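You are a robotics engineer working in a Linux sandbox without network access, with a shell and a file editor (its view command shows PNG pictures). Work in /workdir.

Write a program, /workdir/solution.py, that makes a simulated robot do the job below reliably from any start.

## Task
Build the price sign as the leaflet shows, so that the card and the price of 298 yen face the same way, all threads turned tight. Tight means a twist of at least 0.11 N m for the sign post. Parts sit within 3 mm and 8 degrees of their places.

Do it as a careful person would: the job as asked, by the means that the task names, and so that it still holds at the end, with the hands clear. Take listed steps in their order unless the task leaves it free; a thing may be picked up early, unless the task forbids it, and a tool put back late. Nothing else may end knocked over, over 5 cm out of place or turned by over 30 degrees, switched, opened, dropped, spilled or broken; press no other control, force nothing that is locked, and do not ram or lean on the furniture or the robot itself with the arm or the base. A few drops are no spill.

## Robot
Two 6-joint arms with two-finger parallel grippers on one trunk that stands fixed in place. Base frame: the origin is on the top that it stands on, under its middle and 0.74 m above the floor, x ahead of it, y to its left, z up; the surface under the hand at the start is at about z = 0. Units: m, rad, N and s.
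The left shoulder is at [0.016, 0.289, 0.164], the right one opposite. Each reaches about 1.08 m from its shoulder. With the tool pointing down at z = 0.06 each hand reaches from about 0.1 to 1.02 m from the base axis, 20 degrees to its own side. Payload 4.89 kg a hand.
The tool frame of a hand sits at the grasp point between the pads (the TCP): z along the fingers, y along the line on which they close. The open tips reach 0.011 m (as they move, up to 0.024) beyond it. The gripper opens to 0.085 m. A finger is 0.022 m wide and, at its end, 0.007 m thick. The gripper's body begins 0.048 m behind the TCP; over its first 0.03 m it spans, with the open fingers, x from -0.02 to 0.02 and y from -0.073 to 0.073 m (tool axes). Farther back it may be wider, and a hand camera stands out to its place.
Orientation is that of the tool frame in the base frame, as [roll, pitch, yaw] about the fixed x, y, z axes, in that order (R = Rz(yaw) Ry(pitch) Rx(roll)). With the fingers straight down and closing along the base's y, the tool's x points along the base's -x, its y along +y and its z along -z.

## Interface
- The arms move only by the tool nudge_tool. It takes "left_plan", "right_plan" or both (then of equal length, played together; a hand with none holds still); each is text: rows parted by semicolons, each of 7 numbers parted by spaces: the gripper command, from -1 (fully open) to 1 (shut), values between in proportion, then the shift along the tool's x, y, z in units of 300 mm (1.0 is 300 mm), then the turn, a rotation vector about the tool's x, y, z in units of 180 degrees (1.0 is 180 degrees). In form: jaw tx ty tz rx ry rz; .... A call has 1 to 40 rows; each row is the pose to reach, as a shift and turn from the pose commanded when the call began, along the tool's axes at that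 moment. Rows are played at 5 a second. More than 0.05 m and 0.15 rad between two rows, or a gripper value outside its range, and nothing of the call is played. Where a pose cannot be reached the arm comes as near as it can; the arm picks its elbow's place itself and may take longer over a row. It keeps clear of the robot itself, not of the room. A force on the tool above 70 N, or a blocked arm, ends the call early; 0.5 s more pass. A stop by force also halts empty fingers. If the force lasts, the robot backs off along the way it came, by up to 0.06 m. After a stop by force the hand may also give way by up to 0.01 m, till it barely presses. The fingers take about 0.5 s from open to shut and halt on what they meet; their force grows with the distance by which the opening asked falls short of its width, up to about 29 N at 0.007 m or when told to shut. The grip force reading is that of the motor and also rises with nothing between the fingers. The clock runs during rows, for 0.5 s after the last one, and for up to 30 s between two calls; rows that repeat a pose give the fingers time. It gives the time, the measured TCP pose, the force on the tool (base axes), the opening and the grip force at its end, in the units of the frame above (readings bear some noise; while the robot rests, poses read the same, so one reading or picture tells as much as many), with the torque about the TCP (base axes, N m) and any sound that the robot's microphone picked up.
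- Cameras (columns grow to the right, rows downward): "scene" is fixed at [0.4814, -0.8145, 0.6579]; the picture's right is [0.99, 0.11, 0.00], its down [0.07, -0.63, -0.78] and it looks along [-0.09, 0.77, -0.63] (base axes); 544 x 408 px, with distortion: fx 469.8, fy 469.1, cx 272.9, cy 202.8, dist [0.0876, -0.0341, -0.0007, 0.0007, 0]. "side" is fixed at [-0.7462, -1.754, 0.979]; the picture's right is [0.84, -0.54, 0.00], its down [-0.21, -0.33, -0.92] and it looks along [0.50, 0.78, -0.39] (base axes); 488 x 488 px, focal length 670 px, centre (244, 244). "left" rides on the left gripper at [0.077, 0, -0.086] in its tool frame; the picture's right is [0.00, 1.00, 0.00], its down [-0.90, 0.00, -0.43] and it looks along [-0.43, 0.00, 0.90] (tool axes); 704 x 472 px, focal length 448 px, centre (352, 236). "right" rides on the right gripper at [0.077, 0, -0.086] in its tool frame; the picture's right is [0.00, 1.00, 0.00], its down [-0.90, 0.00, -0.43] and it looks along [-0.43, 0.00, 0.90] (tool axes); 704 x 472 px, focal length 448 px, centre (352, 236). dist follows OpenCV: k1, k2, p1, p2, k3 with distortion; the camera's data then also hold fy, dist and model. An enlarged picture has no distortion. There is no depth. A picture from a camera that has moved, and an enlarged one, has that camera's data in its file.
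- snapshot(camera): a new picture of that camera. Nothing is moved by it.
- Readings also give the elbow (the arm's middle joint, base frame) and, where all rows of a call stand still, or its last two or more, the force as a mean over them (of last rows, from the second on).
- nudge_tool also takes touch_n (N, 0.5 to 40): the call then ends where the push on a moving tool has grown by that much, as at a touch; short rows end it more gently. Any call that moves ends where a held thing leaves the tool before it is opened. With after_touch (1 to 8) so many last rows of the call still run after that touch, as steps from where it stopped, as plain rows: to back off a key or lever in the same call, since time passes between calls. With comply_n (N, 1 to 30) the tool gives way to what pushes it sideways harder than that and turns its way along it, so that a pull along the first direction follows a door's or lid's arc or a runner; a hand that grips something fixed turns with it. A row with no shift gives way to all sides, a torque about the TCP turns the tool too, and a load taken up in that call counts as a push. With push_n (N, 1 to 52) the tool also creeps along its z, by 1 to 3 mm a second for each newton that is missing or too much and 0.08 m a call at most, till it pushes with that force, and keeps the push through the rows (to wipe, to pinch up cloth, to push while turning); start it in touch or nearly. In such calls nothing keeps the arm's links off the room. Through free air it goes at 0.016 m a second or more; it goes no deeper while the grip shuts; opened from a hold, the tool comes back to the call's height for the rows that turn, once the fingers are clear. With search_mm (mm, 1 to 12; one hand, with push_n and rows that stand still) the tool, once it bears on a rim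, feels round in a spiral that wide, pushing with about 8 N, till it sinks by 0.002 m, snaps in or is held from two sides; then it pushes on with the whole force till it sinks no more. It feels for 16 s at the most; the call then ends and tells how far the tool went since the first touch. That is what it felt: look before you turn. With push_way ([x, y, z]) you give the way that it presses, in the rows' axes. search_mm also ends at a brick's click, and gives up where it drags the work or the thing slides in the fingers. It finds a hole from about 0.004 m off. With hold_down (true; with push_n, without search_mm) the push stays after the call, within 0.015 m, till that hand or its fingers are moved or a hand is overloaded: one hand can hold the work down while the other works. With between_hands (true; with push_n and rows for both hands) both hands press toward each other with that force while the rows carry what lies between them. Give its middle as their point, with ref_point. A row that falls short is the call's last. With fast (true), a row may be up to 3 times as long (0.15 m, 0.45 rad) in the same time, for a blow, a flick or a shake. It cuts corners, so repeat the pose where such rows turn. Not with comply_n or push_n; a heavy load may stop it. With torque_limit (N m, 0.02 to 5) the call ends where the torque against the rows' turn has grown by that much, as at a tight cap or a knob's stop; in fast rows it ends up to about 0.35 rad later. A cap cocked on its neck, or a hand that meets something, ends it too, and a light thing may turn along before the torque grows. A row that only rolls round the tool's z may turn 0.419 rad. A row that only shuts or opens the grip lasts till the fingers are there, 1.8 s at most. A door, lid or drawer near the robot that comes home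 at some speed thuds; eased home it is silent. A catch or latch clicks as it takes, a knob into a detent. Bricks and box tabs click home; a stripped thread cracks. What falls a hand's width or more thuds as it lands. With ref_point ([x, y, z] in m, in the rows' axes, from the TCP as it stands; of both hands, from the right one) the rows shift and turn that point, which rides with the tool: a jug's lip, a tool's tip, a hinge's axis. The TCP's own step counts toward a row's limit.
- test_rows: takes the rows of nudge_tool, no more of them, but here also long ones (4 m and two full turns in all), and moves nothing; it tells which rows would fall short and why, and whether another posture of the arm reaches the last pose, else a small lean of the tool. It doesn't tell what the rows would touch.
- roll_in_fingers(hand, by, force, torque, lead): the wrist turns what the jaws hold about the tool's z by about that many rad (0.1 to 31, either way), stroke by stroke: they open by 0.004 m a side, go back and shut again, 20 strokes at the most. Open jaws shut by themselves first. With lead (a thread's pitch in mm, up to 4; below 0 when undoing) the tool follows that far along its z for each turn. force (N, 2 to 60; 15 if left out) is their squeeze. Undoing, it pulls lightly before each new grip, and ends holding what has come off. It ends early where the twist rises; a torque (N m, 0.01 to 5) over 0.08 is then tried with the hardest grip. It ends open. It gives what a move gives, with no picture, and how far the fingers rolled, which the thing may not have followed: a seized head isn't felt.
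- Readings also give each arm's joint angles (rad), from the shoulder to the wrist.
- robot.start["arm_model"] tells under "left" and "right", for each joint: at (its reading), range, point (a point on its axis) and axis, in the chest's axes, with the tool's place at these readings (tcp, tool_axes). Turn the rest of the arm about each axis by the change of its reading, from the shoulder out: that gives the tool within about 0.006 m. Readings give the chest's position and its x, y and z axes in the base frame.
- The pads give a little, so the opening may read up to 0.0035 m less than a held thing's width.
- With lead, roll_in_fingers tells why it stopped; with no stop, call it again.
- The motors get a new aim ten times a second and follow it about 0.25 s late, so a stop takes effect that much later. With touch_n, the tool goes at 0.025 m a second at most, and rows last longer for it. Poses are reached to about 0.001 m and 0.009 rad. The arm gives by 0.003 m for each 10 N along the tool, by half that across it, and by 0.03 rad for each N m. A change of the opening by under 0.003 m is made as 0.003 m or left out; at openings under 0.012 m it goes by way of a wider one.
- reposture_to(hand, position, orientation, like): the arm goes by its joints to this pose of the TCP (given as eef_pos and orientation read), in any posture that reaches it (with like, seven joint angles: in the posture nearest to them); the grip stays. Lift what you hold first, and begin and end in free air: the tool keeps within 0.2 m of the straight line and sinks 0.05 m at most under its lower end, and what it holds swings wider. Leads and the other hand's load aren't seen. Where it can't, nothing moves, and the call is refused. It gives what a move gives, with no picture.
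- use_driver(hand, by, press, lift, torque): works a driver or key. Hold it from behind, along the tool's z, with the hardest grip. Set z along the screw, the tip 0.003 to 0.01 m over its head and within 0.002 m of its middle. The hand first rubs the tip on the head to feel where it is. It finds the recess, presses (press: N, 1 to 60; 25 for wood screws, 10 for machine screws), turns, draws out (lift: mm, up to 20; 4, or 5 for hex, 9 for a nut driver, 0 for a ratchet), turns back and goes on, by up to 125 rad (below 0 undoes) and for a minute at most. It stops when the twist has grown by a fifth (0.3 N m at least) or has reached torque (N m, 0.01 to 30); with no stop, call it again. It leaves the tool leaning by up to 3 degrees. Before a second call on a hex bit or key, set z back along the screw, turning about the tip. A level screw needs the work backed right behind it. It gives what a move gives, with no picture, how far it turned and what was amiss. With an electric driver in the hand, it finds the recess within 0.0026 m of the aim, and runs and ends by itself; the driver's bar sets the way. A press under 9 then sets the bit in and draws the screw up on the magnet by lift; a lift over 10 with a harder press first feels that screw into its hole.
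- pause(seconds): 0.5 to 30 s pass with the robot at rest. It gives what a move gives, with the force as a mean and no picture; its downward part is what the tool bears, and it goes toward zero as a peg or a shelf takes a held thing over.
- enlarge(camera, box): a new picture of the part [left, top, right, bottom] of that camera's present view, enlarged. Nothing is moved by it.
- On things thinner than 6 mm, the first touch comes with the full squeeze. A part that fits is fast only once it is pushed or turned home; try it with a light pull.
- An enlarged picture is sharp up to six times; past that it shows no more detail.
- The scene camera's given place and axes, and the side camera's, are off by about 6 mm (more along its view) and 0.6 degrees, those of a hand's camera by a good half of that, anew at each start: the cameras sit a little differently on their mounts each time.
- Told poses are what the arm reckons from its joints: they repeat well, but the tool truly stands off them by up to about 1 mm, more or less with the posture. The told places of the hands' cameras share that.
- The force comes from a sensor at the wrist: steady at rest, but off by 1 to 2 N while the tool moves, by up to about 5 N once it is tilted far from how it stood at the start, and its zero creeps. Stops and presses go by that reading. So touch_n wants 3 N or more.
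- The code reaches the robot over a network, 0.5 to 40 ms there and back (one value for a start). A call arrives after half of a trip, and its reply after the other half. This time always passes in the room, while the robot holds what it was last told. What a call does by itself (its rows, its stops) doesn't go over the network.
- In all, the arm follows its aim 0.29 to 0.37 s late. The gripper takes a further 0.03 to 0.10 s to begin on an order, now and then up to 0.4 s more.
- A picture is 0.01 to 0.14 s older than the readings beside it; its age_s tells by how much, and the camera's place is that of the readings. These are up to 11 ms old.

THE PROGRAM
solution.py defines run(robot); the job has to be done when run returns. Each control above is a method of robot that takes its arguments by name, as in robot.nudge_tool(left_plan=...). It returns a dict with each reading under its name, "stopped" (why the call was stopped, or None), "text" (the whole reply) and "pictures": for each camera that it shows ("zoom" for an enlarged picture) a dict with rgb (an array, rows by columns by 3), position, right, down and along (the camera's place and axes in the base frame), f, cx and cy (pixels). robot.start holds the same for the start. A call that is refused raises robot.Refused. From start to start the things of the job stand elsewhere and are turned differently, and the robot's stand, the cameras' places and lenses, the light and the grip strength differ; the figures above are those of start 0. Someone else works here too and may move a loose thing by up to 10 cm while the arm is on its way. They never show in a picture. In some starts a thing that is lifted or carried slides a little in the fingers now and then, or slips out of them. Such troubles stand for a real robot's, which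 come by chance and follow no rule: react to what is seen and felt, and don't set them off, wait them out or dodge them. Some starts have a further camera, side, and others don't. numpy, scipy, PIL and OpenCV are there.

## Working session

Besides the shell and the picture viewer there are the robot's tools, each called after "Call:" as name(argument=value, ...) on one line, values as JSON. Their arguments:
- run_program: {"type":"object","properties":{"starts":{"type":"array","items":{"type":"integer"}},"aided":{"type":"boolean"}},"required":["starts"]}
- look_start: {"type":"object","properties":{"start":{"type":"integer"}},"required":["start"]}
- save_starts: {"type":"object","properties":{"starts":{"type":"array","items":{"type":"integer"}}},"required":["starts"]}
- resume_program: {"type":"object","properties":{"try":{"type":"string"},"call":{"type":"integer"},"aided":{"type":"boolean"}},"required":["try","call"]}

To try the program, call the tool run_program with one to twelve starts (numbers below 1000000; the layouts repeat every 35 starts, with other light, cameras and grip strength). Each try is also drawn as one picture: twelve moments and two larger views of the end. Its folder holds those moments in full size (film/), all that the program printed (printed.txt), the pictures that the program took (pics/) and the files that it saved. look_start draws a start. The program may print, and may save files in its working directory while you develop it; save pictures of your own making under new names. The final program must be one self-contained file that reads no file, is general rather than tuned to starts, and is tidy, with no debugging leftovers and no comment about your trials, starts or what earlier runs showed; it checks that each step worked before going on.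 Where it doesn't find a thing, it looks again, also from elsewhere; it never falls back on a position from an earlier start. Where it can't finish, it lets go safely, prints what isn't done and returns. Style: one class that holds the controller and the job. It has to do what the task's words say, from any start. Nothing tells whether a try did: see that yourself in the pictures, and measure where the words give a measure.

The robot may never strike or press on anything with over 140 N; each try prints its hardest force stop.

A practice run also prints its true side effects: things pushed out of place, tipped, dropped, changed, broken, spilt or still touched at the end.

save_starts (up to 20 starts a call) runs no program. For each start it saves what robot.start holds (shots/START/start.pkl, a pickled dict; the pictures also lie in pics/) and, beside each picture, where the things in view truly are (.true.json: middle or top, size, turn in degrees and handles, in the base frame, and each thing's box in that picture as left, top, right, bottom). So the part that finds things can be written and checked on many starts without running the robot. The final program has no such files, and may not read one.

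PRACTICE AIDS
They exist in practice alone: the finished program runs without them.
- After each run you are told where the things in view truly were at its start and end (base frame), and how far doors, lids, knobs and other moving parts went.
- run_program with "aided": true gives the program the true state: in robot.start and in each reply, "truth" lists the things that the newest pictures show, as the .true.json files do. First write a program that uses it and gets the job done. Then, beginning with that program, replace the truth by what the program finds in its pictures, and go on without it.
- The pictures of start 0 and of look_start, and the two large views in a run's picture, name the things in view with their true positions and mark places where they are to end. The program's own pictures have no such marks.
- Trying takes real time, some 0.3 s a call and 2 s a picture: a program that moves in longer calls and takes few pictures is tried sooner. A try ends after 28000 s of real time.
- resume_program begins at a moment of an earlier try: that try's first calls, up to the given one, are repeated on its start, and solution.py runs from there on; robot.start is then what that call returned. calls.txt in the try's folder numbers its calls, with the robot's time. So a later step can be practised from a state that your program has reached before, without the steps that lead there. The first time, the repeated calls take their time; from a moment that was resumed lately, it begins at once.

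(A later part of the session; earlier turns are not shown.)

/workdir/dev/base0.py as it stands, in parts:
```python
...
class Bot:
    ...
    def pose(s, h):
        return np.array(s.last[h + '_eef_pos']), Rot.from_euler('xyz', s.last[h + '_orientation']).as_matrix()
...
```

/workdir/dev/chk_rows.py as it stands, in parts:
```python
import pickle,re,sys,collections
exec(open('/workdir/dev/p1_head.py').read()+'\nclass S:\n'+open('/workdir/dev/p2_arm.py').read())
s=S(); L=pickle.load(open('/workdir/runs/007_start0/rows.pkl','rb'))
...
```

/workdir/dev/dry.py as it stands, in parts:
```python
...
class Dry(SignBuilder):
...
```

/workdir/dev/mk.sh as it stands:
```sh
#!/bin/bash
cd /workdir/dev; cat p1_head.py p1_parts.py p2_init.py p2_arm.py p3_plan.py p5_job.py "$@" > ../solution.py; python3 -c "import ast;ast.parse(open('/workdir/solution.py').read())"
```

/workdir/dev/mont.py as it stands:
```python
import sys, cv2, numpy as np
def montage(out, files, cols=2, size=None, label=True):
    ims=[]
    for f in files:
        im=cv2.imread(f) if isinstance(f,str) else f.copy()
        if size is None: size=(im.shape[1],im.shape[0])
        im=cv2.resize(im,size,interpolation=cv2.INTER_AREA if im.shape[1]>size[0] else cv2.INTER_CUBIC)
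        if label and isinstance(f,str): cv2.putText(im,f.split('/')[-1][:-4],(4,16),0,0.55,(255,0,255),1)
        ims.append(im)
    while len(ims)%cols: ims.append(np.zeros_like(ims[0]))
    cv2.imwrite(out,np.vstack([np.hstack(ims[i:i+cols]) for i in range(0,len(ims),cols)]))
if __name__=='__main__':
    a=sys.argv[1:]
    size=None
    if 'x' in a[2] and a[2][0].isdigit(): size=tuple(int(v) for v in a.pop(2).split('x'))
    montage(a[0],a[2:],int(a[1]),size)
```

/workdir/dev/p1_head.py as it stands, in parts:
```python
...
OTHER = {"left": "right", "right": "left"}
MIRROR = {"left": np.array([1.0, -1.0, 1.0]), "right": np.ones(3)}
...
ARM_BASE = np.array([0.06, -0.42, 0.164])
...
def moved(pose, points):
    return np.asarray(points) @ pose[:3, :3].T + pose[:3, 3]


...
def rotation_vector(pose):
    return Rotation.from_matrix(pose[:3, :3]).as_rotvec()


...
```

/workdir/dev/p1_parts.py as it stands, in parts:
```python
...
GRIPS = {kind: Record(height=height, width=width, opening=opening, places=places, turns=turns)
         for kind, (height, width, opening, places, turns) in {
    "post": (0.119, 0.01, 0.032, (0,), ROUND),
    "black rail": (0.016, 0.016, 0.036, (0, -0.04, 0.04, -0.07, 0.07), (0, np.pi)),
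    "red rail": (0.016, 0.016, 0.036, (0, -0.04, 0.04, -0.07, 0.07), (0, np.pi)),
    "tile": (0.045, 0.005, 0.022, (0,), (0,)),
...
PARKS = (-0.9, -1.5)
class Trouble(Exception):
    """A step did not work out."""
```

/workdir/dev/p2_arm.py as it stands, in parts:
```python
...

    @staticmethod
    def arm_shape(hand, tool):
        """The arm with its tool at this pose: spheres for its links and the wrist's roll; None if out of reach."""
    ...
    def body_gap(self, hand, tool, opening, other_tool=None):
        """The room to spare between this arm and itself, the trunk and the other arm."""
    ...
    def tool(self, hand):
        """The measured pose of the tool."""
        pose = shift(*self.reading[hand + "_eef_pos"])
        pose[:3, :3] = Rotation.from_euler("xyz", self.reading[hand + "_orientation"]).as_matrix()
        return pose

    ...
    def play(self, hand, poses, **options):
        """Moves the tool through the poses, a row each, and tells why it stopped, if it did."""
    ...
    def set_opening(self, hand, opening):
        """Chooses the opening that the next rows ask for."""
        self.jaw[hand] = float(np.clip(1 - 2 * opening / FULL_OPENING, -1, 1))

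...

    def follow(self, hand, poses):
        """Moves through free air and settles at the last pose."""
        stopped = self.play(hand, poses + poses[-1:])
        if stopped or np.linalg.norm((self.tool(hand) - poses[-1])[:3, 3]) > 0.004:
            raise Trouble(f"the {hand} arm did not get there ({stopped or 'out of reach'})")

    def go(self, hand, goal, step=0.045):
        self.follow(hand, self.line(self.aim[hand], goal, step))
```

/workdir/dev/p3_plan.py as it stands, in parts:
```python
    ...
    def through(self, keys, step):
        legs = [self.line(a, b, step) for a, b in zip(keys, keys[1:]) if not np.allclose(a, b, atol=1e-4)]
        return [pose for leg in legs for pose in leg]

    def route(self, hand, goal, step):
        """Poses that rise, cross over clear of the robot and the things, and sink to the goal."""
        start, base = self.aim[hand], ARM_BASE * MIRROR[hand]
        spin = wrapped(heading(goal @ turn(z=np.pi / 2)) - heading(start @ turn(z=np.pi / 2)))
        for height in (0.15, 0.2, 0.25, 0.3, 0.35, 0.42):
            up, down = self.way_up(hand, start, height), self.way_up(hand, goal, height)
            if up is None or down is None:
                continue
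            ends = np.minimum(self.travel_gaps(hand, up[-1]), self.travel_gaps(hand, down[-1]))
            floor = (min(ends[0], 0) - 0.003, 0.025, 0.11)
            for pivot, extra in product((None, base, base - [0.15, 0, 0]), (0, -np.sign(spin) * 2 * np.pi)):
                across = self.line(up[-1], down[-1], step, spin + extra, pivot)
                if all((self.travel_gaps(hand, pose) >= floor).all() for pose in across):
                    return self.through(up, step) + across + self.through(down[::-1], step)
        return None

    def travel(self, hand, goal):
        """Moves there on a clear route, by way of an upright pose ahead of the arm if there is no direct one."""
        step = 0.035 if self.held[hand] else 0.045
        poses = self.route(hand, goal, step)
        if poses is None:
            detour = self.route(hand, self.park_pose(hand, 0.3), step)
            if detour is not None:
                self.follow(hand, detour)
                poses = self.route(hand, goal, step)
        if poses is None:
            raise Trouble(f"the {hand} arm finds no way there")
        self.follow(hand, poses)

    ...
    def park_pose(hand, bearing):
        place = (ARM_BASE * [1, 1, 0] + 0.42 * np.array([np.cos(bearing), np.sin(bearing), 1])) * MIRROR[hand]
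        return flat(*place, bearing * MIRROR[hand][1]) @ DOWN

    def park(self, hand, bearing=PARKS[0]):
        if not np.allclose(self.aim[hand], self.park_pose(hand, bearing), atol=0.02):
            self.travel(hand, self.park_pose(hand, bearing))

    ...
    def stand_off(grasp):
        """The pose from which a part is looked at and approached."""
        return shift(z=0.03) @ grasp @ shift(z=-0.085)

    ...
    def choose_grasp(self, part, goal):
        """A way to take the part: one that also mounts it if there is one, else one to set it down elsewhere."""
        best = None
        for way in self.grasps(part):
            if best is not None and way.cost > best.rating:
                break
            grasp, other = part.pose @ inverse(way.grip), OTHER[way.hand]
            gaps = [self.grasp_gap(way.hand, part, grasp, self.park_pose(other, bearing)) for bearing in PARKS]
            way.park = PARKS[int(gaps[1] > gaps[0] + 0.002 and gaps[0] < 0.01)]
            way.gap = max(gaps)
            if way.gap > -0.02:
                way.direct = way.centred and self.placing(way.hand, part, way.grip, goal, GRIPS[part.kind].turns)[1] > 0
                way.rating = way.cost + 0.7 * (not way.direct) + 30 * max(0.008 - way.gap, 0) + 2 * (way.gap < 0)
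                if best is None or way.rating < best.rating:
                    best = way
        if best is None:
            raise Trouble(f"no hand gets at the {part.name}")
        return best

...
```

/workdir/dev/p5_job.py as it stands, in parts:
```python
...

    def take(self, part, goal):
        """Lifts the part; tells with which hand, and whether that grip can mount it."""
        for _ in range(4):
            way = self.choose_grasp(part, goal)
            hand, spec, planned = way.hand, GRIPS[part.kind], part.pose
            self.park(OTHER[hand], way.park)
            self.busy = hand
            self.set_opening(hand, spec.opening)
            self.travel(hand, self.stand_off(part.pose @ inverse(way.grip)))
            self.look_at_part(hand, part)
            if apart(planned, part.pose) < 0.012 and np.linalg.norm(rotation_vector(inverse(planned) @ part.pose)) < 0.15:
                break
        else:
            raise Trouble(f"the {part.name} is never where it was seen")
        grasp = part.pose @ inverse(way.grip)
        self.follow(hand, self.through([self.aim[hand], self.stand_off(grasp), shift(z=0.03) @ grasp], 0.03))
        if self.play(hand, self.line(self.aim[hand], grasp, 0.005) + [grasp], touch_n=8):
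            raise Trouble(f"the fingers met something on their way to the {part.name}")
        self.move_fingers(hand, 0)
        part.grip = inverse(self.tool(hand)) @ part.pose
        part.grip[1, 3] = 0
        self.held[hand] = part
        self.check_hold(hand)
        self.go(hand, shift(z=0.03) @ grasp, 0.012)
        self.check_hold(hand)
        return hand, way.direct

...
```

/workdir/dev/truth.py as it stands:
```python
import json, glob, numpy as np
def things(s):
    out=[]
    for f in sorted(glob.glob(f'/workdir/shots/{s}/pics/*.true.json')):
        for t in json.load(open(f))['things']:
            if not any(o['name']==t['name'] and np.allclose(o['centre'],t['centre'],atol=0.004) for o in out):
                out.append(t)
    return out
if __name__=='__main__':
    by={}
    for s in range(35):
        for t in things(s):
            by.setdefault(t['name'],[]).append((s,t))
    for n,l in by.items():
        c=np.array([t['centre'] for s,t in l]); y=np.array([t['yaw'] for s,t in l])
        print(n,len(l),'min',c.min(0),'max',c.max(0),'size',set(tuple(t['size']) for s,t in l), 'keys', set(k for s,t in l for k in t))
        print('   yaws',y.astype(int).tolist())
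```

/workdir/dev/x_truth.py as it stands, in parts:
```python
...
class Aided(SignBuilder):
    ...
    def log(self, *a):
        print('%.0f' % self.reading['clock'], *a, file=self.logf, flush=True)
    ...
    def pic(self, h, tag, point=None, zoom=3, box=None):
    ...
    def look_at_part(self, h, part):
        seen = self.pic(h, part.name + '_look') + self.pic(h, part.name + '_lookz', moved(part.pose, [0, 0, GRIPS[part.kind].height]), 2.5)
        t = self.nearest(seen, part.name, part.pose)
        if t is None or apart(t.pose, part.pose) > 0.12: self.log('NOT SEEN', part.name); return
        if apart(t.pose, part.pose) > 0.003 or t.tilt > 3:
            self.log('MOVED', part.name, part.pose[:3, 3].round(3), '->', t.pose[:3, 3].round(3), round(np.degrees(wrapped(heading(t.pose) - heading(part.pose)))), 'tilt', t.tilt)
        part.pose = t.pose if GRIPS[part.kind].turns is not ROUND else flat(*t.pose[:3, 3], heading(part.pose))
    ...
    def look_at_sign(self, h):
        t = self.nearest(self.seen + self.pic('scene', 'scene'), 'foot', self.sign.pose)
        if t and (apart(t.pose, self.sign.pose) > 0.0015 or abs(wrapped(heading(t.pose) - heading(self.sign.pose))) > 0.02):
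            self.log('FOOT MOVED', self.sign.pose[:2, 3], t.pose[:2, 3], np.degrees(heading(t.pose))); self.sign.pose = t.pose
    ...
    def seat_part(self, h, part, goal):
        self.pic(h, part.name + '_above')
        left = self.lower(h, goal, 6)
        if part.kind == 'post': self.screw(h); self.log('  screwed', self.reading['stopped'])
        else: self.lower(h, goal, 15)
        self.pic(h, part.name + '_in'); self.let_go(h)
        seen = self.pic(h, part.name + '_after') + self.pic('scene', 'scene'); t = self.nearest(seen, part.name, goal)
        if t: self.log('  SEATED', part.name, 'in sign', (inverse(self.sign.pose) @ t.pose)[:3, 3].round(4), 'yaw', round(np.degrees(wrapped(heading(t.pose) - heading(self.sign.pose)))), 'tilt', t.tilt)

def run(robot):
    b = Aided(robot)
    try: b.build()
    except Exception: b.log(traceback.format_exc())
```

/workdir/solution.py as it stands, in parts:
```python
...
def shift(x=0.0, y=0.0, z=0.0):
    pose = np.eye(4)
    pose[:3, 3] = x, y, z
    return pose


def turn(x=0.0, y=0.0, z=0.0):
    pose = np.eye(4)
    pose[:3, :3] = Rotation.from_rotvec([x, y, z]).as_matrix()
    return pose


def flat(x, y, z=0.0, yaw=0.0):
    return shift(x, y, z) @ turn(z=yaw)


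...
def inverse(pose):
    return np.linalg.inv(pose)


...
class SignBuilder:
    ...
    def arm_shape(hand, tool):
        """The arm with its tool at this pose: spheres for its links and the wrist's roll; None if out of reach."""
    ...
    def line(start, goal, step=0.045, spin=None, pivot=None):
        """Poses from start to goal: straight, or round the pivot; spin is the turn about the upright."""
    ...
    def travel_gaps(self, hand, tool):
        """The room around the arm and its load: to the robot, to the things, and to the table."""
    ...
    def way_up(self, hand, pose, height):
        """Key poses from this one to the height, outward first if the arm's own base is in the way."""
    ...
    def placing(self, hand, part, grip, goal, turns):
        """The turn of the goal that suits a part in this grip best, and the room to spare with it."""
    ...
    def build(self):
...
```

```bash
cd /workdir && tail -8 runs/012_start0/calls.txt; tail -5 runs/012_start1/calls.txt; grep things runs/012_start1/log.txt | cut -c1-1200; python3 dev/mont.py dev/m1.png 2 runs/012_start0/v*blackrail*.png $(ls runs/012_start0/film/* | tail -1) $(ls runs/012_start1/film/* | tail -1); ls -la --time-style=full-iso runs/012_start*/{v000_survey.png,log.txt}
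```

```text
66 239.8 s snapshot
67 239.9 s snapshot
68 242.4 s nudge_tool
69 248.4 s nudge_tool
70 248.4 s snapshot
71 248.5 s enlarge
72 250.6 s nudge_tool
73 252.5 s nudge_tool
71 263.9 s nudge_tool
72 266.4 s nudge_tool
73 267.8 s nudge_tool
74 269.7 s nudge_tool
75 277.2 s nudge_tool
37 things [('tube', [0.141, -0.2], -151), ('cap', [0.122, 0.128], 9), ('tube', [0.187, 0.076], -74), ('cap', [0.381, -0.367], -15), ('black rail', [0.015, 0.214], 72), ('red rail', [0.207, -0.197], -89), ('tile 8', [0.249, 0.43], -102), ('tile 2', [0.238, 0.381], -102), ('tile 9', [0.228, 0.332], -102), ('card', [0.502, 0.392], -92), ('flag', [0.349, -0.306], 156), ('post', [0.34, -0.088], 83), ('post', [0.33, -0.167], 83), ('leaflet', [0.435, -0.103], -88), ('card rack', [0.503, 0.392], -92), ('peg block', [0.335, -0.127], -97), ('foot', [0.31, 0.11], -90), ('tile yen', [0.27, 0.527], -102), ('tile 5', [0.259, 0.478], -102)]
-rw-r--r-- 1 agent agent   2082 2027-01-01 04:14:53.082420336 +0000 runs/012_start0/log.txt
-rw-r--r-- 1 agent agent 388089 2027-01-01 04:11:31.859549886 +0000 runs/012_start0/v000_survey.png
-rw-r--r-- 1 agent agent   2316 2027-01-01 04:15:20.849394546 +0000 runs/012_start1/log.txt
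-rw-r--r-- 1 agent agent 432805 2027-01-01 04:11:30.643549834 +0000 runs/012_start1/v000_survey.png
```

View /workdir/dev/m1.png

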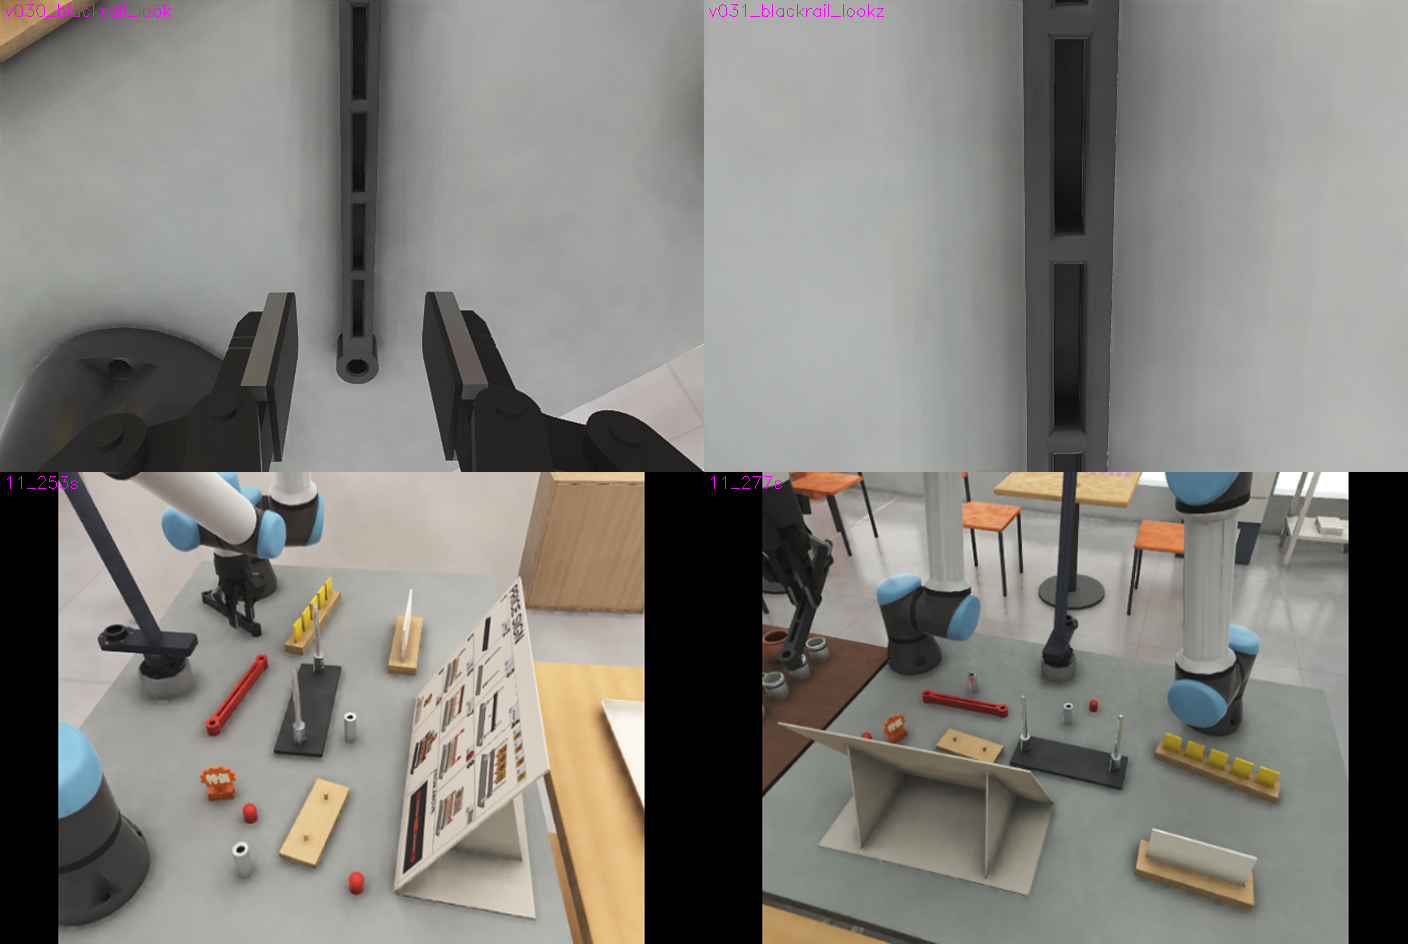

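```bash
cd /workdir && python3 - <<'EOF'
import pickle,sys; sys.path.insert(0,'/workdir')
from solution import *
F=pickle.load(open('/workdir/dev/foot.pkl','rb')); F[1]=flat(0.31,0.11,0,-np.pi/2); pickle.dump(F,open('/workdir/dev/foot.pkl','wb'))
sys.argv=['x']; sys.path.insert(0,'dev')
import dry
class D(dry.Dry):
    def route(s,h,goal,step):
        r=super().route(h,goal,step)
        if r is None:
            print('no route',h,s.aim[h][:3,3],goal[:3,3],s.held[h] and s.held[h].name, s.travel_gaps(h,s.aim[h]),s.travel_gaps(h,goal))
            for ht in (0.15,0.2,0.25,0.3,0.35,0.42):
                u,d=s.way_up(h,s.aim[h],ht),s.way_up(h,goal,ht)
                print(ht,u and (u[-1][:3,3],s.travel_gaps(h,u[-1])),d and (d[-1][:3,3],s.travel_gaps(h,d[-1])))
            print(np.round([s.travel_gaps(h,p) for p in s.line(u[-1],d[-1])],3))
        return r
np.set_printoptions(precision=3,suppress=True)
d=D(1); d.build(); print(d.notes)
EOF
```

```text
['tile 2:l54', 'tile 9:l24 gap 0.002', 'tile 8:l54 ASIDE']
```

```bash
cd /workdir && python3 - <<'EOF'
import pickle,sys,glob; sys.path.insert(0,'/workdir')
from solution import *
sys.argv=['x']; sys.path.insert(0,'dev')
import dry
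np.set_printoptions(precision=3,suppress=True)
p=pickle.load(open(glob.glob('runs/012_start1/*blackrail_look.pkl')[0],'rb'))
d=dry.Dry(1); d.things=[Record(**t) for t in p['things']]; d.aim=p['aims']; d.sign=[t for t in d.things if t.name=='foot'][0]
part=[t for t in d.things if t.name=='black rail'][0]; h='right'
G=shift(z=-0.115)@d.aim[h]; part.grip=inverse(G)@part.pose; d.held[h]=part; d.aim[h]=shift(z=0.03)@G; d.jaw[h]=1
print(d.aim[h],part.grip)
seat=shift(z=0.05); a,g=d.placing(h,part,part.grip,d.sign.pose@seat,(0,np.pi)); print(a,g)
goal=shift(z=0.141)@d.sign.pose@seat@turn(z=a)@inverse(part.grip); s=d
print(s.travel_gaps(h,s.aim[h]),s.travel_gaps(h,goal), s.route(h,goal,0.035) is None, s.arm_shape(h,s.aim[h]).roll,s.arm_shape(h,goal).roll)
for ht in (0.15,0.2,0.25,0.3,0.35,0.42):
    u,dn=s.way_up(h,s.aim[h],ht),s.way_up(h,goal,ht)
    print(ht,u and (u[-1][:3,3],s.travel_gaps(h,u[-1])),dn and (dn[-1][:3,3],s.travel_gaps(h,dn[-1])))
print(np.round([s.travel_gaps(h,p) for p in s.line(u[-1],dn[-1])],3).T)
EOF
```

```text
[[-0.309 -0.951  0.     0.015]
 [-0.951  0.309 -0.     0.214]
 [ 0.    -0.    -1.     0.058]
 [ 0.     0.     0.     1.   ]] [[-1.     0.     0.     0.   ]
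 [-0.     1.    -0.    -0.   ]
 [-0.    -0.    -1.     0.028]
 [ 0.     0.     0.     1.   ]]
3.141592653589793 0.002758836806279907
[-0.001  0.104  0.03 ] [0.092 0.03  0.191] False 0.1725983955055023 -0.6714596572623095
0.15 (array([0.015, 0.214, 0.15 ]), array([0.018, 0.146, 0.122])) (array([0.31 , 0.11 , 0.219]), array([0.092, 0.03 , 0.191]))
0.2 (array([0.015, 0.214, 0.2  ]), array([0.017, 0.182, 0.172])) (array([0.31 , 0.11 , 0.219]), array([0.092, 0.03 , 0.191]))
0.25 (array([-0.045,  0.22 ,  0.25 ]), array([0.014, 1.   , 0.222])) (array([0.31, 0.11, 0.25]), array([0.09 , 0.061, 0.222]))
0.3 (array([-0.045,  0.22 ,  0.3  ]), array([0.   , 1.   , 0.272])) (array([0.31, 0.11, 0.3 ]), array([0.081, 0.217, 0.272]))
0.35 (array([-0.045,  0.22 ,  0.35 ]), array([-0.   ,  1.   ,  0.322])) (array([0.31, 0.11, 0.35]), array([0.08 , 0.245, 0.322]))
0.42 (array([-0.124,  0.228,  0.42 ]), array([0.042, 1.   , 0.392])) (array([0.31, 0.11, 0.42]), array([0.074, 0.285, 0.392]))
[[ 0.041  0.024  0.003 -0.01  -0.012 -0.014 -0.02  -0.019 -0.008  0.014
   0.042  0.061  0.074]
 [ 1.     1.     1.     1.     1.     1.     1.     1.     1.     1.
   0.317  0.298  0.285]
 [ 0.392  0.392  0.392  0.392  0.392  0.392  0.392  0.392  0.392  0.392
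   0.392  0.392  0.392]]
```

```bash
cd /workdir && python3 - <<'EOF'
s=open('dev/p3_plan.py').read()
s=s.replace('''    def route(self, hand, goal, step):
        """Poses that rise, cross over clear of the robot and the things, and sink to the goal."""
        start, base = self.aim[hand], ARM_BASE * MIRROR[hand]
''','''    def route(self, hand, start, goal):
        """Poses that rise, cross over clear of the robot and the things, and sink to the goal."""
        base, step = ARM_BASE * MIRROR[hand], 0.035 if self.held[hand] else 0.045
''')
a=s.index('    def travel(self'); b=s.index('    @staticmethod\n    def park_pose')
s=s[:a]+'''    def travel(self, hand, goal):
        """Moves there on a clear route, by way of a pose ahead of the arm if there is no direct one."""
        for stops in [[]] + [[self.park_pose(hand, bearing)] for bearing in (0.9, 0.3, -0.4)]:
            keys = [self.aim[hand], *stops, goal]
            legs = [self.route(hand, a, b) for a, b in zip(keys, keys[1:])]
            if None not in legs:
                return self.follow(hand, sum(legs, []))
        raise Trouble(f"the {hand} arm finds no way there")

'''+s[b:]
s=s.replace("gaps[1] > gaps[0] + 0.002 and gaps[0] < 0.01","gaps[1] > gaps[0] + 0.002 and gaps[0] < 0.04")
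s=s.replace('''            way.park = PARKS[int(gaps[1] > gaps[0] + 0.002 and gaps[0] < 0.04)]
            way.gap = max(gaps)
''','''            roomy = [self.body_gap(way.hand, self.stand_off(grasp), 0, self.park_pose(other, bearing)) for bearing in PARKS]
            choice = int(gaps[1] > gaps[0] + 0.002 or roomy[0] < min(0.05, roomy[1] - 0.002))
            way.park, way.gap = PARKS[choice], gaps[choice]
''')
open('dev/p3_plan.py','w').write(s)
s=open('dev/p2_arm.py').read()
a=s.index('    def follow(self'); b=s.index('    def go(self')
s=s[:a]+'''    def follow(self, hand, poses):
        """Moves through free air and settles at the last pose."""
        goal = poses[-1]
        for _ in range(3):
            stopped = self.play(hand, poses + [goal])
            miss = np.linalg.norm((self.tool(hand) - goal)[:3, 3])
            if stopped or miss > 0.03:
                break
            if miss < 0.002:
                return
            poses = self.line(self.aim[hand], goal)
        raise Trouble(f"the {hand} arm did not get there ({stopped or 'out of reach'})")

'''+s[b:]
open('dev/p2_arm.py','w').write(s)
s=open('dev/p5_job.py').read()
a=s.index('    def take(self'); b=s.index('        if self.play(hand, self.line(self.aim[hand], grasp')
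s=s[:a]+'''    def approach(self, part, goal):
        """Brings a hand just over the part and looks at it on the way; begins anew if it has been moved."""
        for _ in range(5):
            way = self.choose_grasp(part, goal)
            hand, planned = way.hand, part.pose
            self.park(OTHER[hand], way.park)
            self.busy = hand
            self.set_opening(hand, GRIPS[part.kind].opening)
            self.travel(hand, self.stand_off(part.pose @ inverse(way.grip)))
            self.look_at_part(hand, part)
            if self.alike(planned, part.pose, 0.012, 0.15):
                planned, grasp = part.pose, part.pose @ inverse(way.grip)
                self.follow(hand, self.through([self.aim[hand], self.stand_off(grasp), shift(z=0.03) @ grasp], 0.03))
                self.look_at_part(hand, part)
                if self.alike(planned, part.pose, 0.004, 0.08):
                    return way
                self.go(hand, self.stand_off(grasp))
        raise Trouble(f"the {part.name} is never where it was seen")

    @staticmethod
    def alike(a, b, distance, angle):
        return np.linalg.norm((a - b)[:3, 3]) < distance and np.linalg.norm(rotation_vector(inverse(a) @ b)) < angle

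    def take(self, part, goal):
        """Lifts the part; tells with which hand, and whether that grip can mount it."""
        way = self.approach(part, goal)
        hand, grasp = way.hand, part.pose @ inverse(way.grip)
'''+s[b:]
open('dev/p5_job.py','w').write(s)
s=open('dev/x_truth.py').read()
s=s.replace('''    except Exception: b.log(traceback.format_exc())''','''    except Exception:
        b.log(traceback.format_exc().splitlines()[-1], [l.split(', in ')[-1] for l in traceback.format_exc().splitlines() if ', in ' in l])
        robot.pause(seconds=2); b.pic(b.busy, 'fail'); b.pic('scene', 'fail')''')
s=s.replace('''        seen = self.pic(h, part.name + '_look') + self.pic(h, part.name + '_lookz', moved(part.pose, [0, 0, GRIPS[part.kind].height]), 2.5)
''','''        seen = self.pic(h, part.name + '_look')
''')
s=s.replace("self.seen + self.pic('scene', 'scene'), 'foot'","self.seen, 'foot'").replace("self.pic(h, part.name + '_after') + self.pic('scene', 'scene')","self.pic(h, part.name + '_after')")
open('dev/x_truth.py','w').write(s)
EOF
dev/mk.sh x_truth.py; python3 dev/dry.py 0 1
```

```text
0 ok 533s cpu 9 tube:r12; cap:r12; flag:l12
1 ok 533s cpu 7 tile 2:l54; tile 9:l24 gap 0.002; tile 8:l54 ASIDE
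```

Call:
run_program(starts=[0,1,2,3], aided=true)

```text
start 0: the program ran to its end; ended at 325 s after 114 calls; force stops 0; side effects: none; picture: runs/013_start0/film.png
truly, at the start (base frame, m): spacer tube middle [0.399, -0.116, 0.026], turned -67.0 degrees; red end cap middle [0.259, -0.307, 0.013], turned 79.0 degrees; spacer tube middle [0.276, -0.398, 0.026], turned -49.0 degrees; red end cap middle [0.441, -0.404, 0.013], turned 87.0 degrees; black price rail middle [0.102, 0.205, 0.011], turned -38.0 degrees; red card rail middle [0.159, -0.022, 0.011], turned -102.0 degrees; yen tile middle [0.288, 0.361, 0.034], turned -102.0 degrees; eight tile middle [0.267, 0.263, 0.034], turned -102.0 degrees; two tile middle [0.257, 0.214, 0.034], turned -102.0 degrees; nine tile middle [0.246, 0.165, 0.034], turned -102.0 degrees; croquette card middle [0.494, 0.186, 0.051], turned -94.0 degrees; orange offer flag middle [0.199, -0.269, 0.033], turned -168.0 degrees; sign post middle [0.376, -0.266, 0.088], turned 77.0 degrees; sign post middle [0.357, -0.343, 0.088], turned 77.0 degrees; price sign leaflet middle [0.603, -0.205, 0.133], turned -94.0 degrees; card rack middle [0.495, 0.186, 0.01], turned -94.0 degrees
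truly, at the end (base frame, m): spacer tube middle [0.399, -0.116, 0.026], turned -67.0 degrees; red end cap middle [0.259, -0.307, 0.013], turned 79.0 degrees; spacer tube middle [0.276, -0.398, 0.026], turned -49.0 degrees; red end cap middle [0.441, -0.404, 0.013], turned 87.0 degrees; black price rail middle [0.31, -0.041, 0.061], turned -90.0 degrees; red card rail middle [0.159, -0.022, 0.011], turned -102.0 degrees; yen tile middle [0.289, 0.361, 0.034], turned -102.0 degrees; eight tile middle [0.268, 0.263, 0.034], turned -102.0 degrees; two tile middle [0.31, 0.023, 0.084], turned -90.0 degrees; nine tile middle [0.248, 0.165, 0.034], turned -102.0 degrees; croquette card middle [0.494, 0.186, 0.051], turned -94.0 degrees; orange offer flag middle [0.199, -0.269, 0.033], turned -168.0 degrees; sign post middle [0.31, 0.065, 0.086], turned 139.0 degrees; sign post middle [0.31, -0.145, 0.086], turned 135.0 degrees; tile rack middle [0.269, 0.263, 0.01], turned -102.0 degrees; five tile middle [0.279, 0.312, 0.034], turned -102.0 degrees

start 1: the program ran to its end; ended at 369 s after 132 calls; force stops 0; side effects: none; picture: runs/013_start1/film.png
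truly, at the start (base frame, m): spacer tube middle [0.141, -0.2, 0.026], turned -151.0 degrees; red end cap middle [0.122, 0.128, 0.013], turned 9.0 degrees; spacer tube middle [0.187, 0.076, 0.026], turned -74.0 degrees; red end cap middle [0.381, -0.367, 0.013], turned -15.0 degrees; black price rail middle [0.015, 0.214, 0.011], turned 72.0 degrees; red card rail middle [0.207, -0.197, 0.011], turned -89.0 degrees; eight tile middle [0.249, 0.43, 0.034], turned -102.0 degrees; two tile middle [0.238, 0.381, 0.034], turned -102.0 degrees; nine tile middle [0.228, 0.332, 0.034], turned -102.0 degrees; croquette card middle [0.502, 0.392, 0.051], turned -92.0 degrees; orange offer flag middle [0.349, -0.306, 0.033], turned 156.0 degrees; sign post middle [0.34, -0.088, 0.088], turned 83.0 degrees; sign post middle [0.33, -0.167, 0.088], turned 83.0 degrees; price sign leaflet middle [0.531, -0.1, 0.133], turned -88.0 degrees; card rack middle [0.503, 0.392, 0.01], turned -92.0 degrees; peg block middle [0.335, -0.127, 0.012], turned -97.0 degrees
truly, at the end (base frame, m): spacer tube middle [0.141, -0.2, 0.026], turned -151.0 degrees; red end cap middle [0.122, 0.128, 0.013], turned 9.0 degrees; spacer tube middle [0.187, 0.076, 0.026], turned -74.0 degrees; red end cap middle [0.381, -0.367, 0.013], turned -15.0 degrees; black price rail middle [0.276, 0.106, 0.011], turned 111.0 degrees; red card rail middle [0.207, -0.197, 0.011], turned -89.0 degrees; yen tile middle [0.27, 0.527, 0.034], turned -102.0 degrees; eight tile middle [0.249, 0.429, 0.034], turned -102.0 degrees; two tile middle [0.371, 0.172, 0.013], turned -53.0 degrees; nine tile middle [0.32, 0.123, 0.013], turned -67.0 degrees; croquette card middle [0.502, 0.392, 0.051], turned -92.0 degrees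; orange offer flag middle [0.349, -0.306, 0.033], turned 156.0 degrees; sign post middle [0.313, 0.212, 0.086], turned 156.0 degrees; sign post middle [0.394, 0.019, 0.086], turned 119.0 degrees; five tile middle [0.26, 0.478, 0.034], turned -102.0 degrees; tile rack middle [0.249, 0.429, 0.01], turned -102.0 degrees

start 2: the program ran to its end; ended at 593 s after 292 calls; force stops 0; side effects: none; picture: runs/013_start2/film.png
truly, at the start (base frame, m): spacer tube middle [0.254, 0.071, 0.026], turned -137.0 degrees; red end cap middle [0.149, -0.272, 0.013], turned 55.0 degrees; spacer tube middle [0.254, -0.061, 0.026], turned -138.0 degrees; red end cap middle [0.478, -0.349, 0.013], turned 105.0 degrees; black price rail middle [0.157, 0.187, 0.011], turned 86.0 degrees; red card rail middle [0.139, -0.096, 0.011], turned -120.0 degrees; yen tile middle [0.319, 0.503, 0.034], turned -84.0 degrees; eight tile middle [0.329, 0.404, 0.034], turned -84.0 degrees; two tile middle [0.333, 0.354, 0.034], turned -84.0 degrees; nine tile middle [0.338, 0.304, 0.034], turned -84.0 degrees; croquette card middle [0.468, 0.393, 0.051], turned -53.0 degrees; orange offer flag middle [0.278, -0.109, 0.033], turned -180.0 degrees; sign post middle [0.471, -0.046, 0.088], turned 86.0 degrees; sign post middle [0.465, -0.126, 0.088], turned 86.0 degrees; price sign leaflet middle [0.639, -0.072, 0.133], turned -84.0 degrees; card rack middle [0.469, 0.394, 0.01], turned -53.0 degrees
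truly, at the end (base frame, m): spacer tube middle [0.36, 0.215, 0.098], turned -150.0 degrees; red end cap middle [0.36, 0.215, 0.159], turned 60.0 degrees; spacer tube middle [0.36, 0.005, 0.098], turned -150.0 degrees; red end cap middle [0.36, 0.005, 0.159], turned 60.0 degrees; black price rail middle [0.36, 0.111, 0.061], turned 90.0 degrees; red card rail middle [0.36, 0.11, 0.135], turned -90.0 degrees; yen tile middle [0.361, 0.047, 0.084], turned -90.0 degrees; eight tile middle [0.36, 0.089, 0.084], turned -90.0 degrees; two tile middle [0.36, 0.175, 0.084], turned -90.0 degrees; nine tile middle [0.36, 0.132, 0.084], turned -90.0 degrees; croquette card middle [0.362, 0.11, 0.175], turned -90.0 degrees; orange offer flag middle [0.191, 0.047, 0.007], turned 58.0 degrees; sign post middle [0.36, 0.215, 0.086], turned 138.0 degrees; sign post middle [0.36, 0.005, 0.086], turned 109.0 degrees; tasting cup middle [0.344, -0.68, 0.025], turned 90.0 degrees; clay teapot middle [0.193, -0.807, 0.032], turned 0.0 degrees

start 3: the program ran to its end; ended at 409 s after 172 calls; force stops 0; side effects: none; picture: runs/013_start3/film.png
truly, at the start (base frame, m): spacer tube middle [0.116, -0.267, 0.026], turned -95.0 degrees; red end cap middle [0.295, -0.352, 0.013], turned -152.0 degrees; spacer tube middle [0.266, -0.267, 0.026], turned -77.0 degrees; red end cap middle [0.318, -0.274, 0.013], turned -94.0 degrees; black price rail middle [0.176, -0.096, 0.011], turned -105.0 degrees; red card rail middle [0.266, -0.118, 0.011], turned -95.0 degrees; yen tile middle [0.236, 0.382, 0.034], turned -95.0 degrees; eight tile middle [0.228, 0.282, 0.034], turned -95.0 degrees; two tile middle [0.224, 0.232, 0.034], turned -95.0 degrees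; nine tile middle [0.22, 0.183, 0.034], turned -95.0 degrees; croquette card middle [0.385, 0.273, 0.051], turned -122.0 degrees; orange offer flag middle [0.201, -0.287, 0.033], turned -91.0 degrees; sign post middle [0.383, -0.208, 0.088], turned 90.0 degrees; sign post middle [0.383, -0.288, 0.088], turned 90.0 degrees; price sign leaflet middle [0.614, -0.113, 0.133], turned -92.0 degrees; peg block middle [0.383, -0.248, 0.012], turned -90.0 degrees
truly, at the end (base frame, m): red end cap middle [0.295, -0.352, 0.013], turned -152.0 degrees; spacer tube middle [0.266, -0.267, 0.026], turned -77.0 degrees; red end cap middle [0.318, -0.274, 0.013], turned -94.0 degrees; black price rail middle [0.361, 0.01, 0.061], turned -90.0 degrees; red card rail middle [0.266, -0.118, 0.011], turned -95.0 degrees; yen tile middle [0.451, 0.479, 0.003], turned -88.0 degrees; eight tile middle [0.361, -0.011, 0.084], turned -90.0 degrees; two tile middle [0.361, 0.074, 0.084], turned -90.0 degrees; nine tile middle [0.361, 0.031, 0.084], turned -90.0 degrees; croquette card middle [0.385, 0.273, 0.051], turned -122.0 degrees; orange offer flag middle [0.201, -0.287, 0.033], turned -91.0 degrees; sign post middle [0.36, 0.115, 0.086], turned 166.0 degrees; sign post middle [0.36, -0.095, 0.086], turned 130.0 degrees; card rack middle [0.386, 0.273, 0.01], turned -122.0 degrees; five tile middle [0.233, 0.332, 0.034], turned -95.0 degrees; tile rack middle [0.228, 0.282, 0.01], turned -95.0 degrees
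```

```bash
cd /workdir; for d in $(ls -d runs/* | tail -4); do echo $d; grep -v '  hold \|things\|post' $d/log.txt | cut -c1-150 | sed 's/True {}//; s/lowered //' | awk '!/ held / || /SLID/' ; done
```

```text
runs/013_start0
132   screwed the twist at the wrist rose to the torque asked for
238   screwed the twist at the wrist rose to the torque asked for
241 grasp black rail right tilt 0 x 0.000 gap 0.025 park -1.5 direct
272   black rail 6 left mm -0.3 F [-0.8  0.   1.1] 
274   black rail 15 left mm -0.4 F [-1.2 -0.3  2.2] 
277   SEATED black rail in sign [0.   0.   0.05] yaw 0 tilt 0
277 grasp tile 2 right tilt 0 x 0.000 gap 0.020 park -1.5 direct
303   tile 2 6 left mm 12.5 F [0.3 0.2 0.4] 
305   tile 2 15 left mm -2.1 F [-0.8  0.8  1.8] 
308   SEATED tile 2 in sign [-0.063  0.     0.056] yaw 0 tilt 0
308 grasp tile 9 right tilt 0 x 0.000 gap 0.056 park -1.5 direct
runs/013_start1
141   screwed the twist at the wrist rose to the torque asked for
249   screwed the twist at the wrist rose to the torque asked for
252 grasp black rail right tilt 0 x -0.000 gap 0.022 park -0.9 direct
276   held black rail off mm [  0.1   0.4 -35.2] tilt 17 SLID
276 FOOT MOVED [0.31 0.11] [0.321 0.116] -84.0
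281   black rail 6 left mm 62.6 F [ 2.2 -3.7 -2.8] 
285   black rail 15 left mm -8.3 F [  3.6 -11.1   5.7] False {}
290   SEATED black rail in sign [ 0.0052 -0.0458  0.    ] yaw -165 tilt 0
290 grasp tile 2 left tilt 54 x 0.010 gap 0.004 park -0.9 direct
319 FOOT MOVED [0.321 0.116] [0.348 0.128] -66.99999999999999
323   tile 2 6 left mm -11.3 F [ 2.3  0.2 -1.1] False {}
324   tile 2 15 left mm -11.2 F [ 2.3  0.4 -1.2] False {}
328   SEATED tile 2 in sign [-0.0328  0.0378  0.01  ] yaw 14 tilt 90
328 grasp tile 9 left tilt 24 x 0.005 gap 0.002 park -0.9 direct
348 FOOT MOVED [0.348 0.128] [0.353 0.115] -66.99999999999999
353   tile 9 6 left mm -11.1 F [ 0.9  1.  -0.9] False {}
354   tile 9 15 left mm -11.0 F [ 0.8  1.2 -0.9] False {}
357   SEATED tile 9 in sign [-0.0203 -0.0273  0.01  ] yaw 0 tilt 90
357 grasp tile 8 left tilt 24 x -0.005 gap -0.012 park -0.9 ASIDE
367 <run_path>.Trouble: the tile 8 is not between the fingers ['run', 'build', 'mount', 'fetch', 'take', 'check_hold', 'check_hold']
runs/013_start2
135   screwed the twist at the wrist rose to the torque asked for
245   screwed the twist at the wrist rose to the torque asked for
248 grasp black rail right tilt 0 x -0.000 gap 0.025 park -1.5 direct
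276   black rail 6 left mm 0.2 F [0.1 0.5 0. ] 
278   black rail 15 left mm 0.2 F [-0.2  0.5  0.5] 
281   SEATED black rail in sign [0.   0.   0.05] yaw -180 tilt 0
281 grasp tile 2 left tilt 0 x 0.000 gap 0.016 park -0.9 direct
309   tile 2 6 left mm 12.8 F [0.3 0.4 0.5] 
310   tile 2 15 left mm 12.2 F [0.6 2.3 1.9] 
313   SEATED tile 2 in sign [-0.064  0.     0.056] yaw 0 tilt 0
313 grasp tile 9 left tilt 0 x -0.000 gap 0.016 park -0.9 direct
337   tile 9 6 left mm -1.9 F [0.1 0.2 0.3] 
338   tile 9 15 left mm -1.9 F [-0.1  0.4  1.4] 
341   SEATED tile 9 in sign [-0.021  0.     0.056] yaw 0 tilt 1
341 grasp tile 8 left tilt 0 x 0.000 gap 0.016 park -0.9 direct
366   tile 8 6 left mm 11.9 F [0.1 0.  0.5] 
368   tile 8 15 left mm -1.9 F [0.  0.5 1.2] 
371   SEATED tile 8 in sign [ 0.021 -0.001  0.056] yaw 0 tilt 1
371 grasp tile yen left tilt 0 x 0.000 gap 0.016 park -0.9 direct
394   tile yen 6 left mm 11.6 F [ 0.1  0.5 -0.2] 
396   tile yen 15 left mm -1.9 F [-0.3 -2.8  1.9] 
399   SEATED tile yen in sign [0.063 0.001 0.056] yaw 0 tilt 0
399 grasp tube left tilt 0 x -0.000 gap 0.037 park -0.9 direct
422   tube 6 left mm -0.3 F [-0.2  0.7  0.4] 
423   tube 15 left mm -0.9 F [ 0.1  0.  -0.4] 
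426   SEATED tube in sign [-0.105  0.     0.072] yaw -60 tilt 0
426 grasp tube left tilt 0 x -0.000 gap 0.014 park -0.9 direct
449   tube 6 left mm -0.1 F [ 0.2 -0.1  0.8] 
451   tube 15 left mm -4.6 F [ 0.   0.5 -0.3] 
454   SEATED tube in sign [0.105 0.    0.072] yaw -60 tilt 0
454 grasp red rail left tilt 0 x -0.000 gap 0.025 park -0.9 direct
475   red rail 6 left mm 0.1 F [0.3 0.3 0.7] 
476   red rail 15 left mm 0.1 F [0.1 0.3 1.2] 
479   SEATED red rail in sign [ 0.    -0.001  0.124] yaw 0 tilt 0
479 grasp cap left tilt 12 x 0.001 gap 0.010 park -1.5 direct
506   cap 6 left mm 11.5 F [ 0.6  0.  -0.6] 
508   cap 15 left mm -0.2 F [0. 0. 0.] 
511   SEATED cap in sign [-0.105  0.     0.146] yaw 150 tilt 0
511 grasp cap left tilt 0 x 0.000 gap 0.026 park -0.9 direct
532   cap 6 left mm 0.0 F [0.1 0.1 0.6] 
534   cap 15 left mm -0.5 F [ 0.2  0.1 -0.3] 
537   SEATED cap in sign [0.105 0.    0.146] yaw 150 tilt 0
537 grasp card left tilt 0 x -0.000 gap 0.047 park -0.9 direct
557   card 6 left mm -1.7 F [ 0.  -0.1  1. ] 
558   card 15 left mm -1.7 F [0.3 0.6 0.7] 
561   SEATED card in sign [0.    0.001 0.13 ] yaw 0 tilt 2
561 grasp flag left tilt 0 x 0.000 gap 0.035 park -0.9 direct
583   flag 6 left mm 12.1 F [0.3 0.2 1.4] 
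584   flag 15 left mm 12.0 F [0.1 0.3 1.8] 
587   SEATED flag in sign [ 0.063 -0.169 -0.007] yaw 148 tilt 98
runs/013_start3
131   screwed the twist at the wrist rose to the torque asked for
236   screwed the twist at the wrist rose to the torque asked for
240 grasp black rail right tilt 0 x 0.000 gap 0.025 park -0.9 direct
264   black rail 6 left mm 0.3 F [-0.3 -0.3  0.9] 
265   black rail 15 left mm 0.3 F [-0.2 -0.5  1. ] 
268   SEATED black rail in sign [0.   0.   0.05] yaw 0 tilt 0
268 grasp tile 2 right tilt 0 x 0.000 gap 0.016 park -1.5 direct
293   tile 2 6 left mm 12.4 F [-0.2 -0.8 -0.9] 
295   tile 2 15 left mm -1.8 F [ 0.4 -0.5  1.3] 
298   SEATED tile 2 in sign [-0.064  0.001  0.056] yaw 0 tilt 0
298 grasp tile 9 right tilt 0 x 0.000 gap 0.016 park -1.5 direct
323   tile 9 6 left mm -1.9 F [ 0.3 -0.3  2.1] 
325   tile 9 15 left mm -1.9 F [ 0.8 -1.   1.2] 
328   SEATED tile 9 in sign [-0.02   0.     0.056] yaw 0 tilt 0
328 grasp tile 8 right tilt 12 x 0.002 gap 0.015 park -1.5 direct
353   tile 8 6 left mm 12.3 F [-0.1 -0.9  0. ] 
354   tile 8 15 left mm 11.9 F [-0.3 -1.1 -0.6] 
357   SEATED tile 8 in sign [0.021 0.001 0.056] yaw 0 tilt 0
357 grasp tile yen left tilt 45 x 0.008 gap 0.007 park -0.9 ASIDE
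388   tile yen 4 left mm 0.1 F [-1.3  0.6 -2.1] 
392 grasp tile yen left tilt 0 x 0.000 gap 0.053 park -0.9 direct
399 MOVED tile yen [0.48 0.48 0.  ] -> [0.451 0.479 0.   ] 2 tilt 90
399 grasp tile yen left tilt 0 x 0.000 gap 0.053 park -0.9 direct
401 MOVED tile yen [0.451 0.479 0.   ] -> [0.451 0.479 0.   ] 0 tilt 90
402 MOVED tile yen [0.451 0.479 0.   ] -> [0.451 0.479 0.   ] 0 tilt 90
406 <run_path>.Trouble: the tile yen is not between the fingers ['run', 'build', 'mount', 'fetch', 'take', 'check_hold', 'check_hold']
```

```bash
cd /workdir && tail -3 runs/013_start0/log.txt | cut -c1-300; grep -A8 'grasp black' runs/013_start1/log.txt | cut -c1-200; grep -A12 'grasp tile yen left tilt 45' runs/013_start3/log.txt | cut -c1-200; ls runs/013_start1/film; python3 dev/mont.py dev/m1.png 3 640x429 runs/013_start1/v*blackrail_{look,held}.png runs/013_start3/v*tileyen_{held,look}.png runs/013_start0/v*_fail.png | head -12
```

```text
321   hold 0.0048 26.3
322   STOP stopped in row 6 (right hand): the held thing left the tool; the commanded pose is now the measured one
322 <run_path>.Trouble: the right arm did not get there (stopped in row 6 (right hand): the held thing left the tool; the commanded pose is now the measured one) ['run', 'build', 'mount', 'fetch', 'take', 'go', 'follow']
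252 grasp black rail right tilt 0 x -0.000 gap 0.022 park -0.9 direct
264   hold 0.0171 41.0
266   hold 0.0168 40.4
276   hold 0.0171 40.5
276   held black rail off mm [  0.1   0.4 -35.2] tilt 17 SLID
276 FOOT MOVED [0.31 0.11] [0.321 0.116] -84.0
281   lowered black rail 6 left mm 62.6 F [ 2.2 -3.7 -2.8] True {}
285   lowered black rail 15 left mm -8.3 F [  3.6 -11.1   5.7] False {}
290   SEATED black rail in sign [ 0.0052 -0.0458  0.    ] yaw -165 tilt 0
357 grasp tile yen left tilt 45 x 0.008 gap 0.007 park -0.9 ASIDE
378   hold 0.0048 37.1
380   hold 0.0048 37.4
380   held tile yen off mm [-0.3 -0.6 -0.5] tilt 0 
385   hold 0.0048 37.5
385   held tile yen off mm [-0.5 -0.6  0. ] tilt 1 
388   lowered tile yen 4 left mm 0.1 F [-1.3  0.6 -2.1] True {}
392 grasp tile yen left tilt 0 x 0.000 gap 0.053 park -0.9 direct
399 MOVED tile yen [0.48 0.48 0.  ] -> [0.451 0.479 0.   ] 2 tilt 90
399 grasp tile yen left tilt 0 x 0.000 gap 0.053 park -0.9 direct
401 MOVED tile yen [0.451 0.479 0.   ] -> [0.451 0.479 0.   ] 0 tilt 90
402 MOVED tile yen [0.451 0.479 0.   ] -> [0.451 0.479 0.   ] 0 tilt 90
406   hold 0.0 32.4
00_0s.png
01_13s.png
02_26s.png
03_37s.png
04_49s.png
05_99s.png
06_160s.png
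07_249s.png
08_278s.png
09_313s.png
10_353s.png
11_369s.png
```

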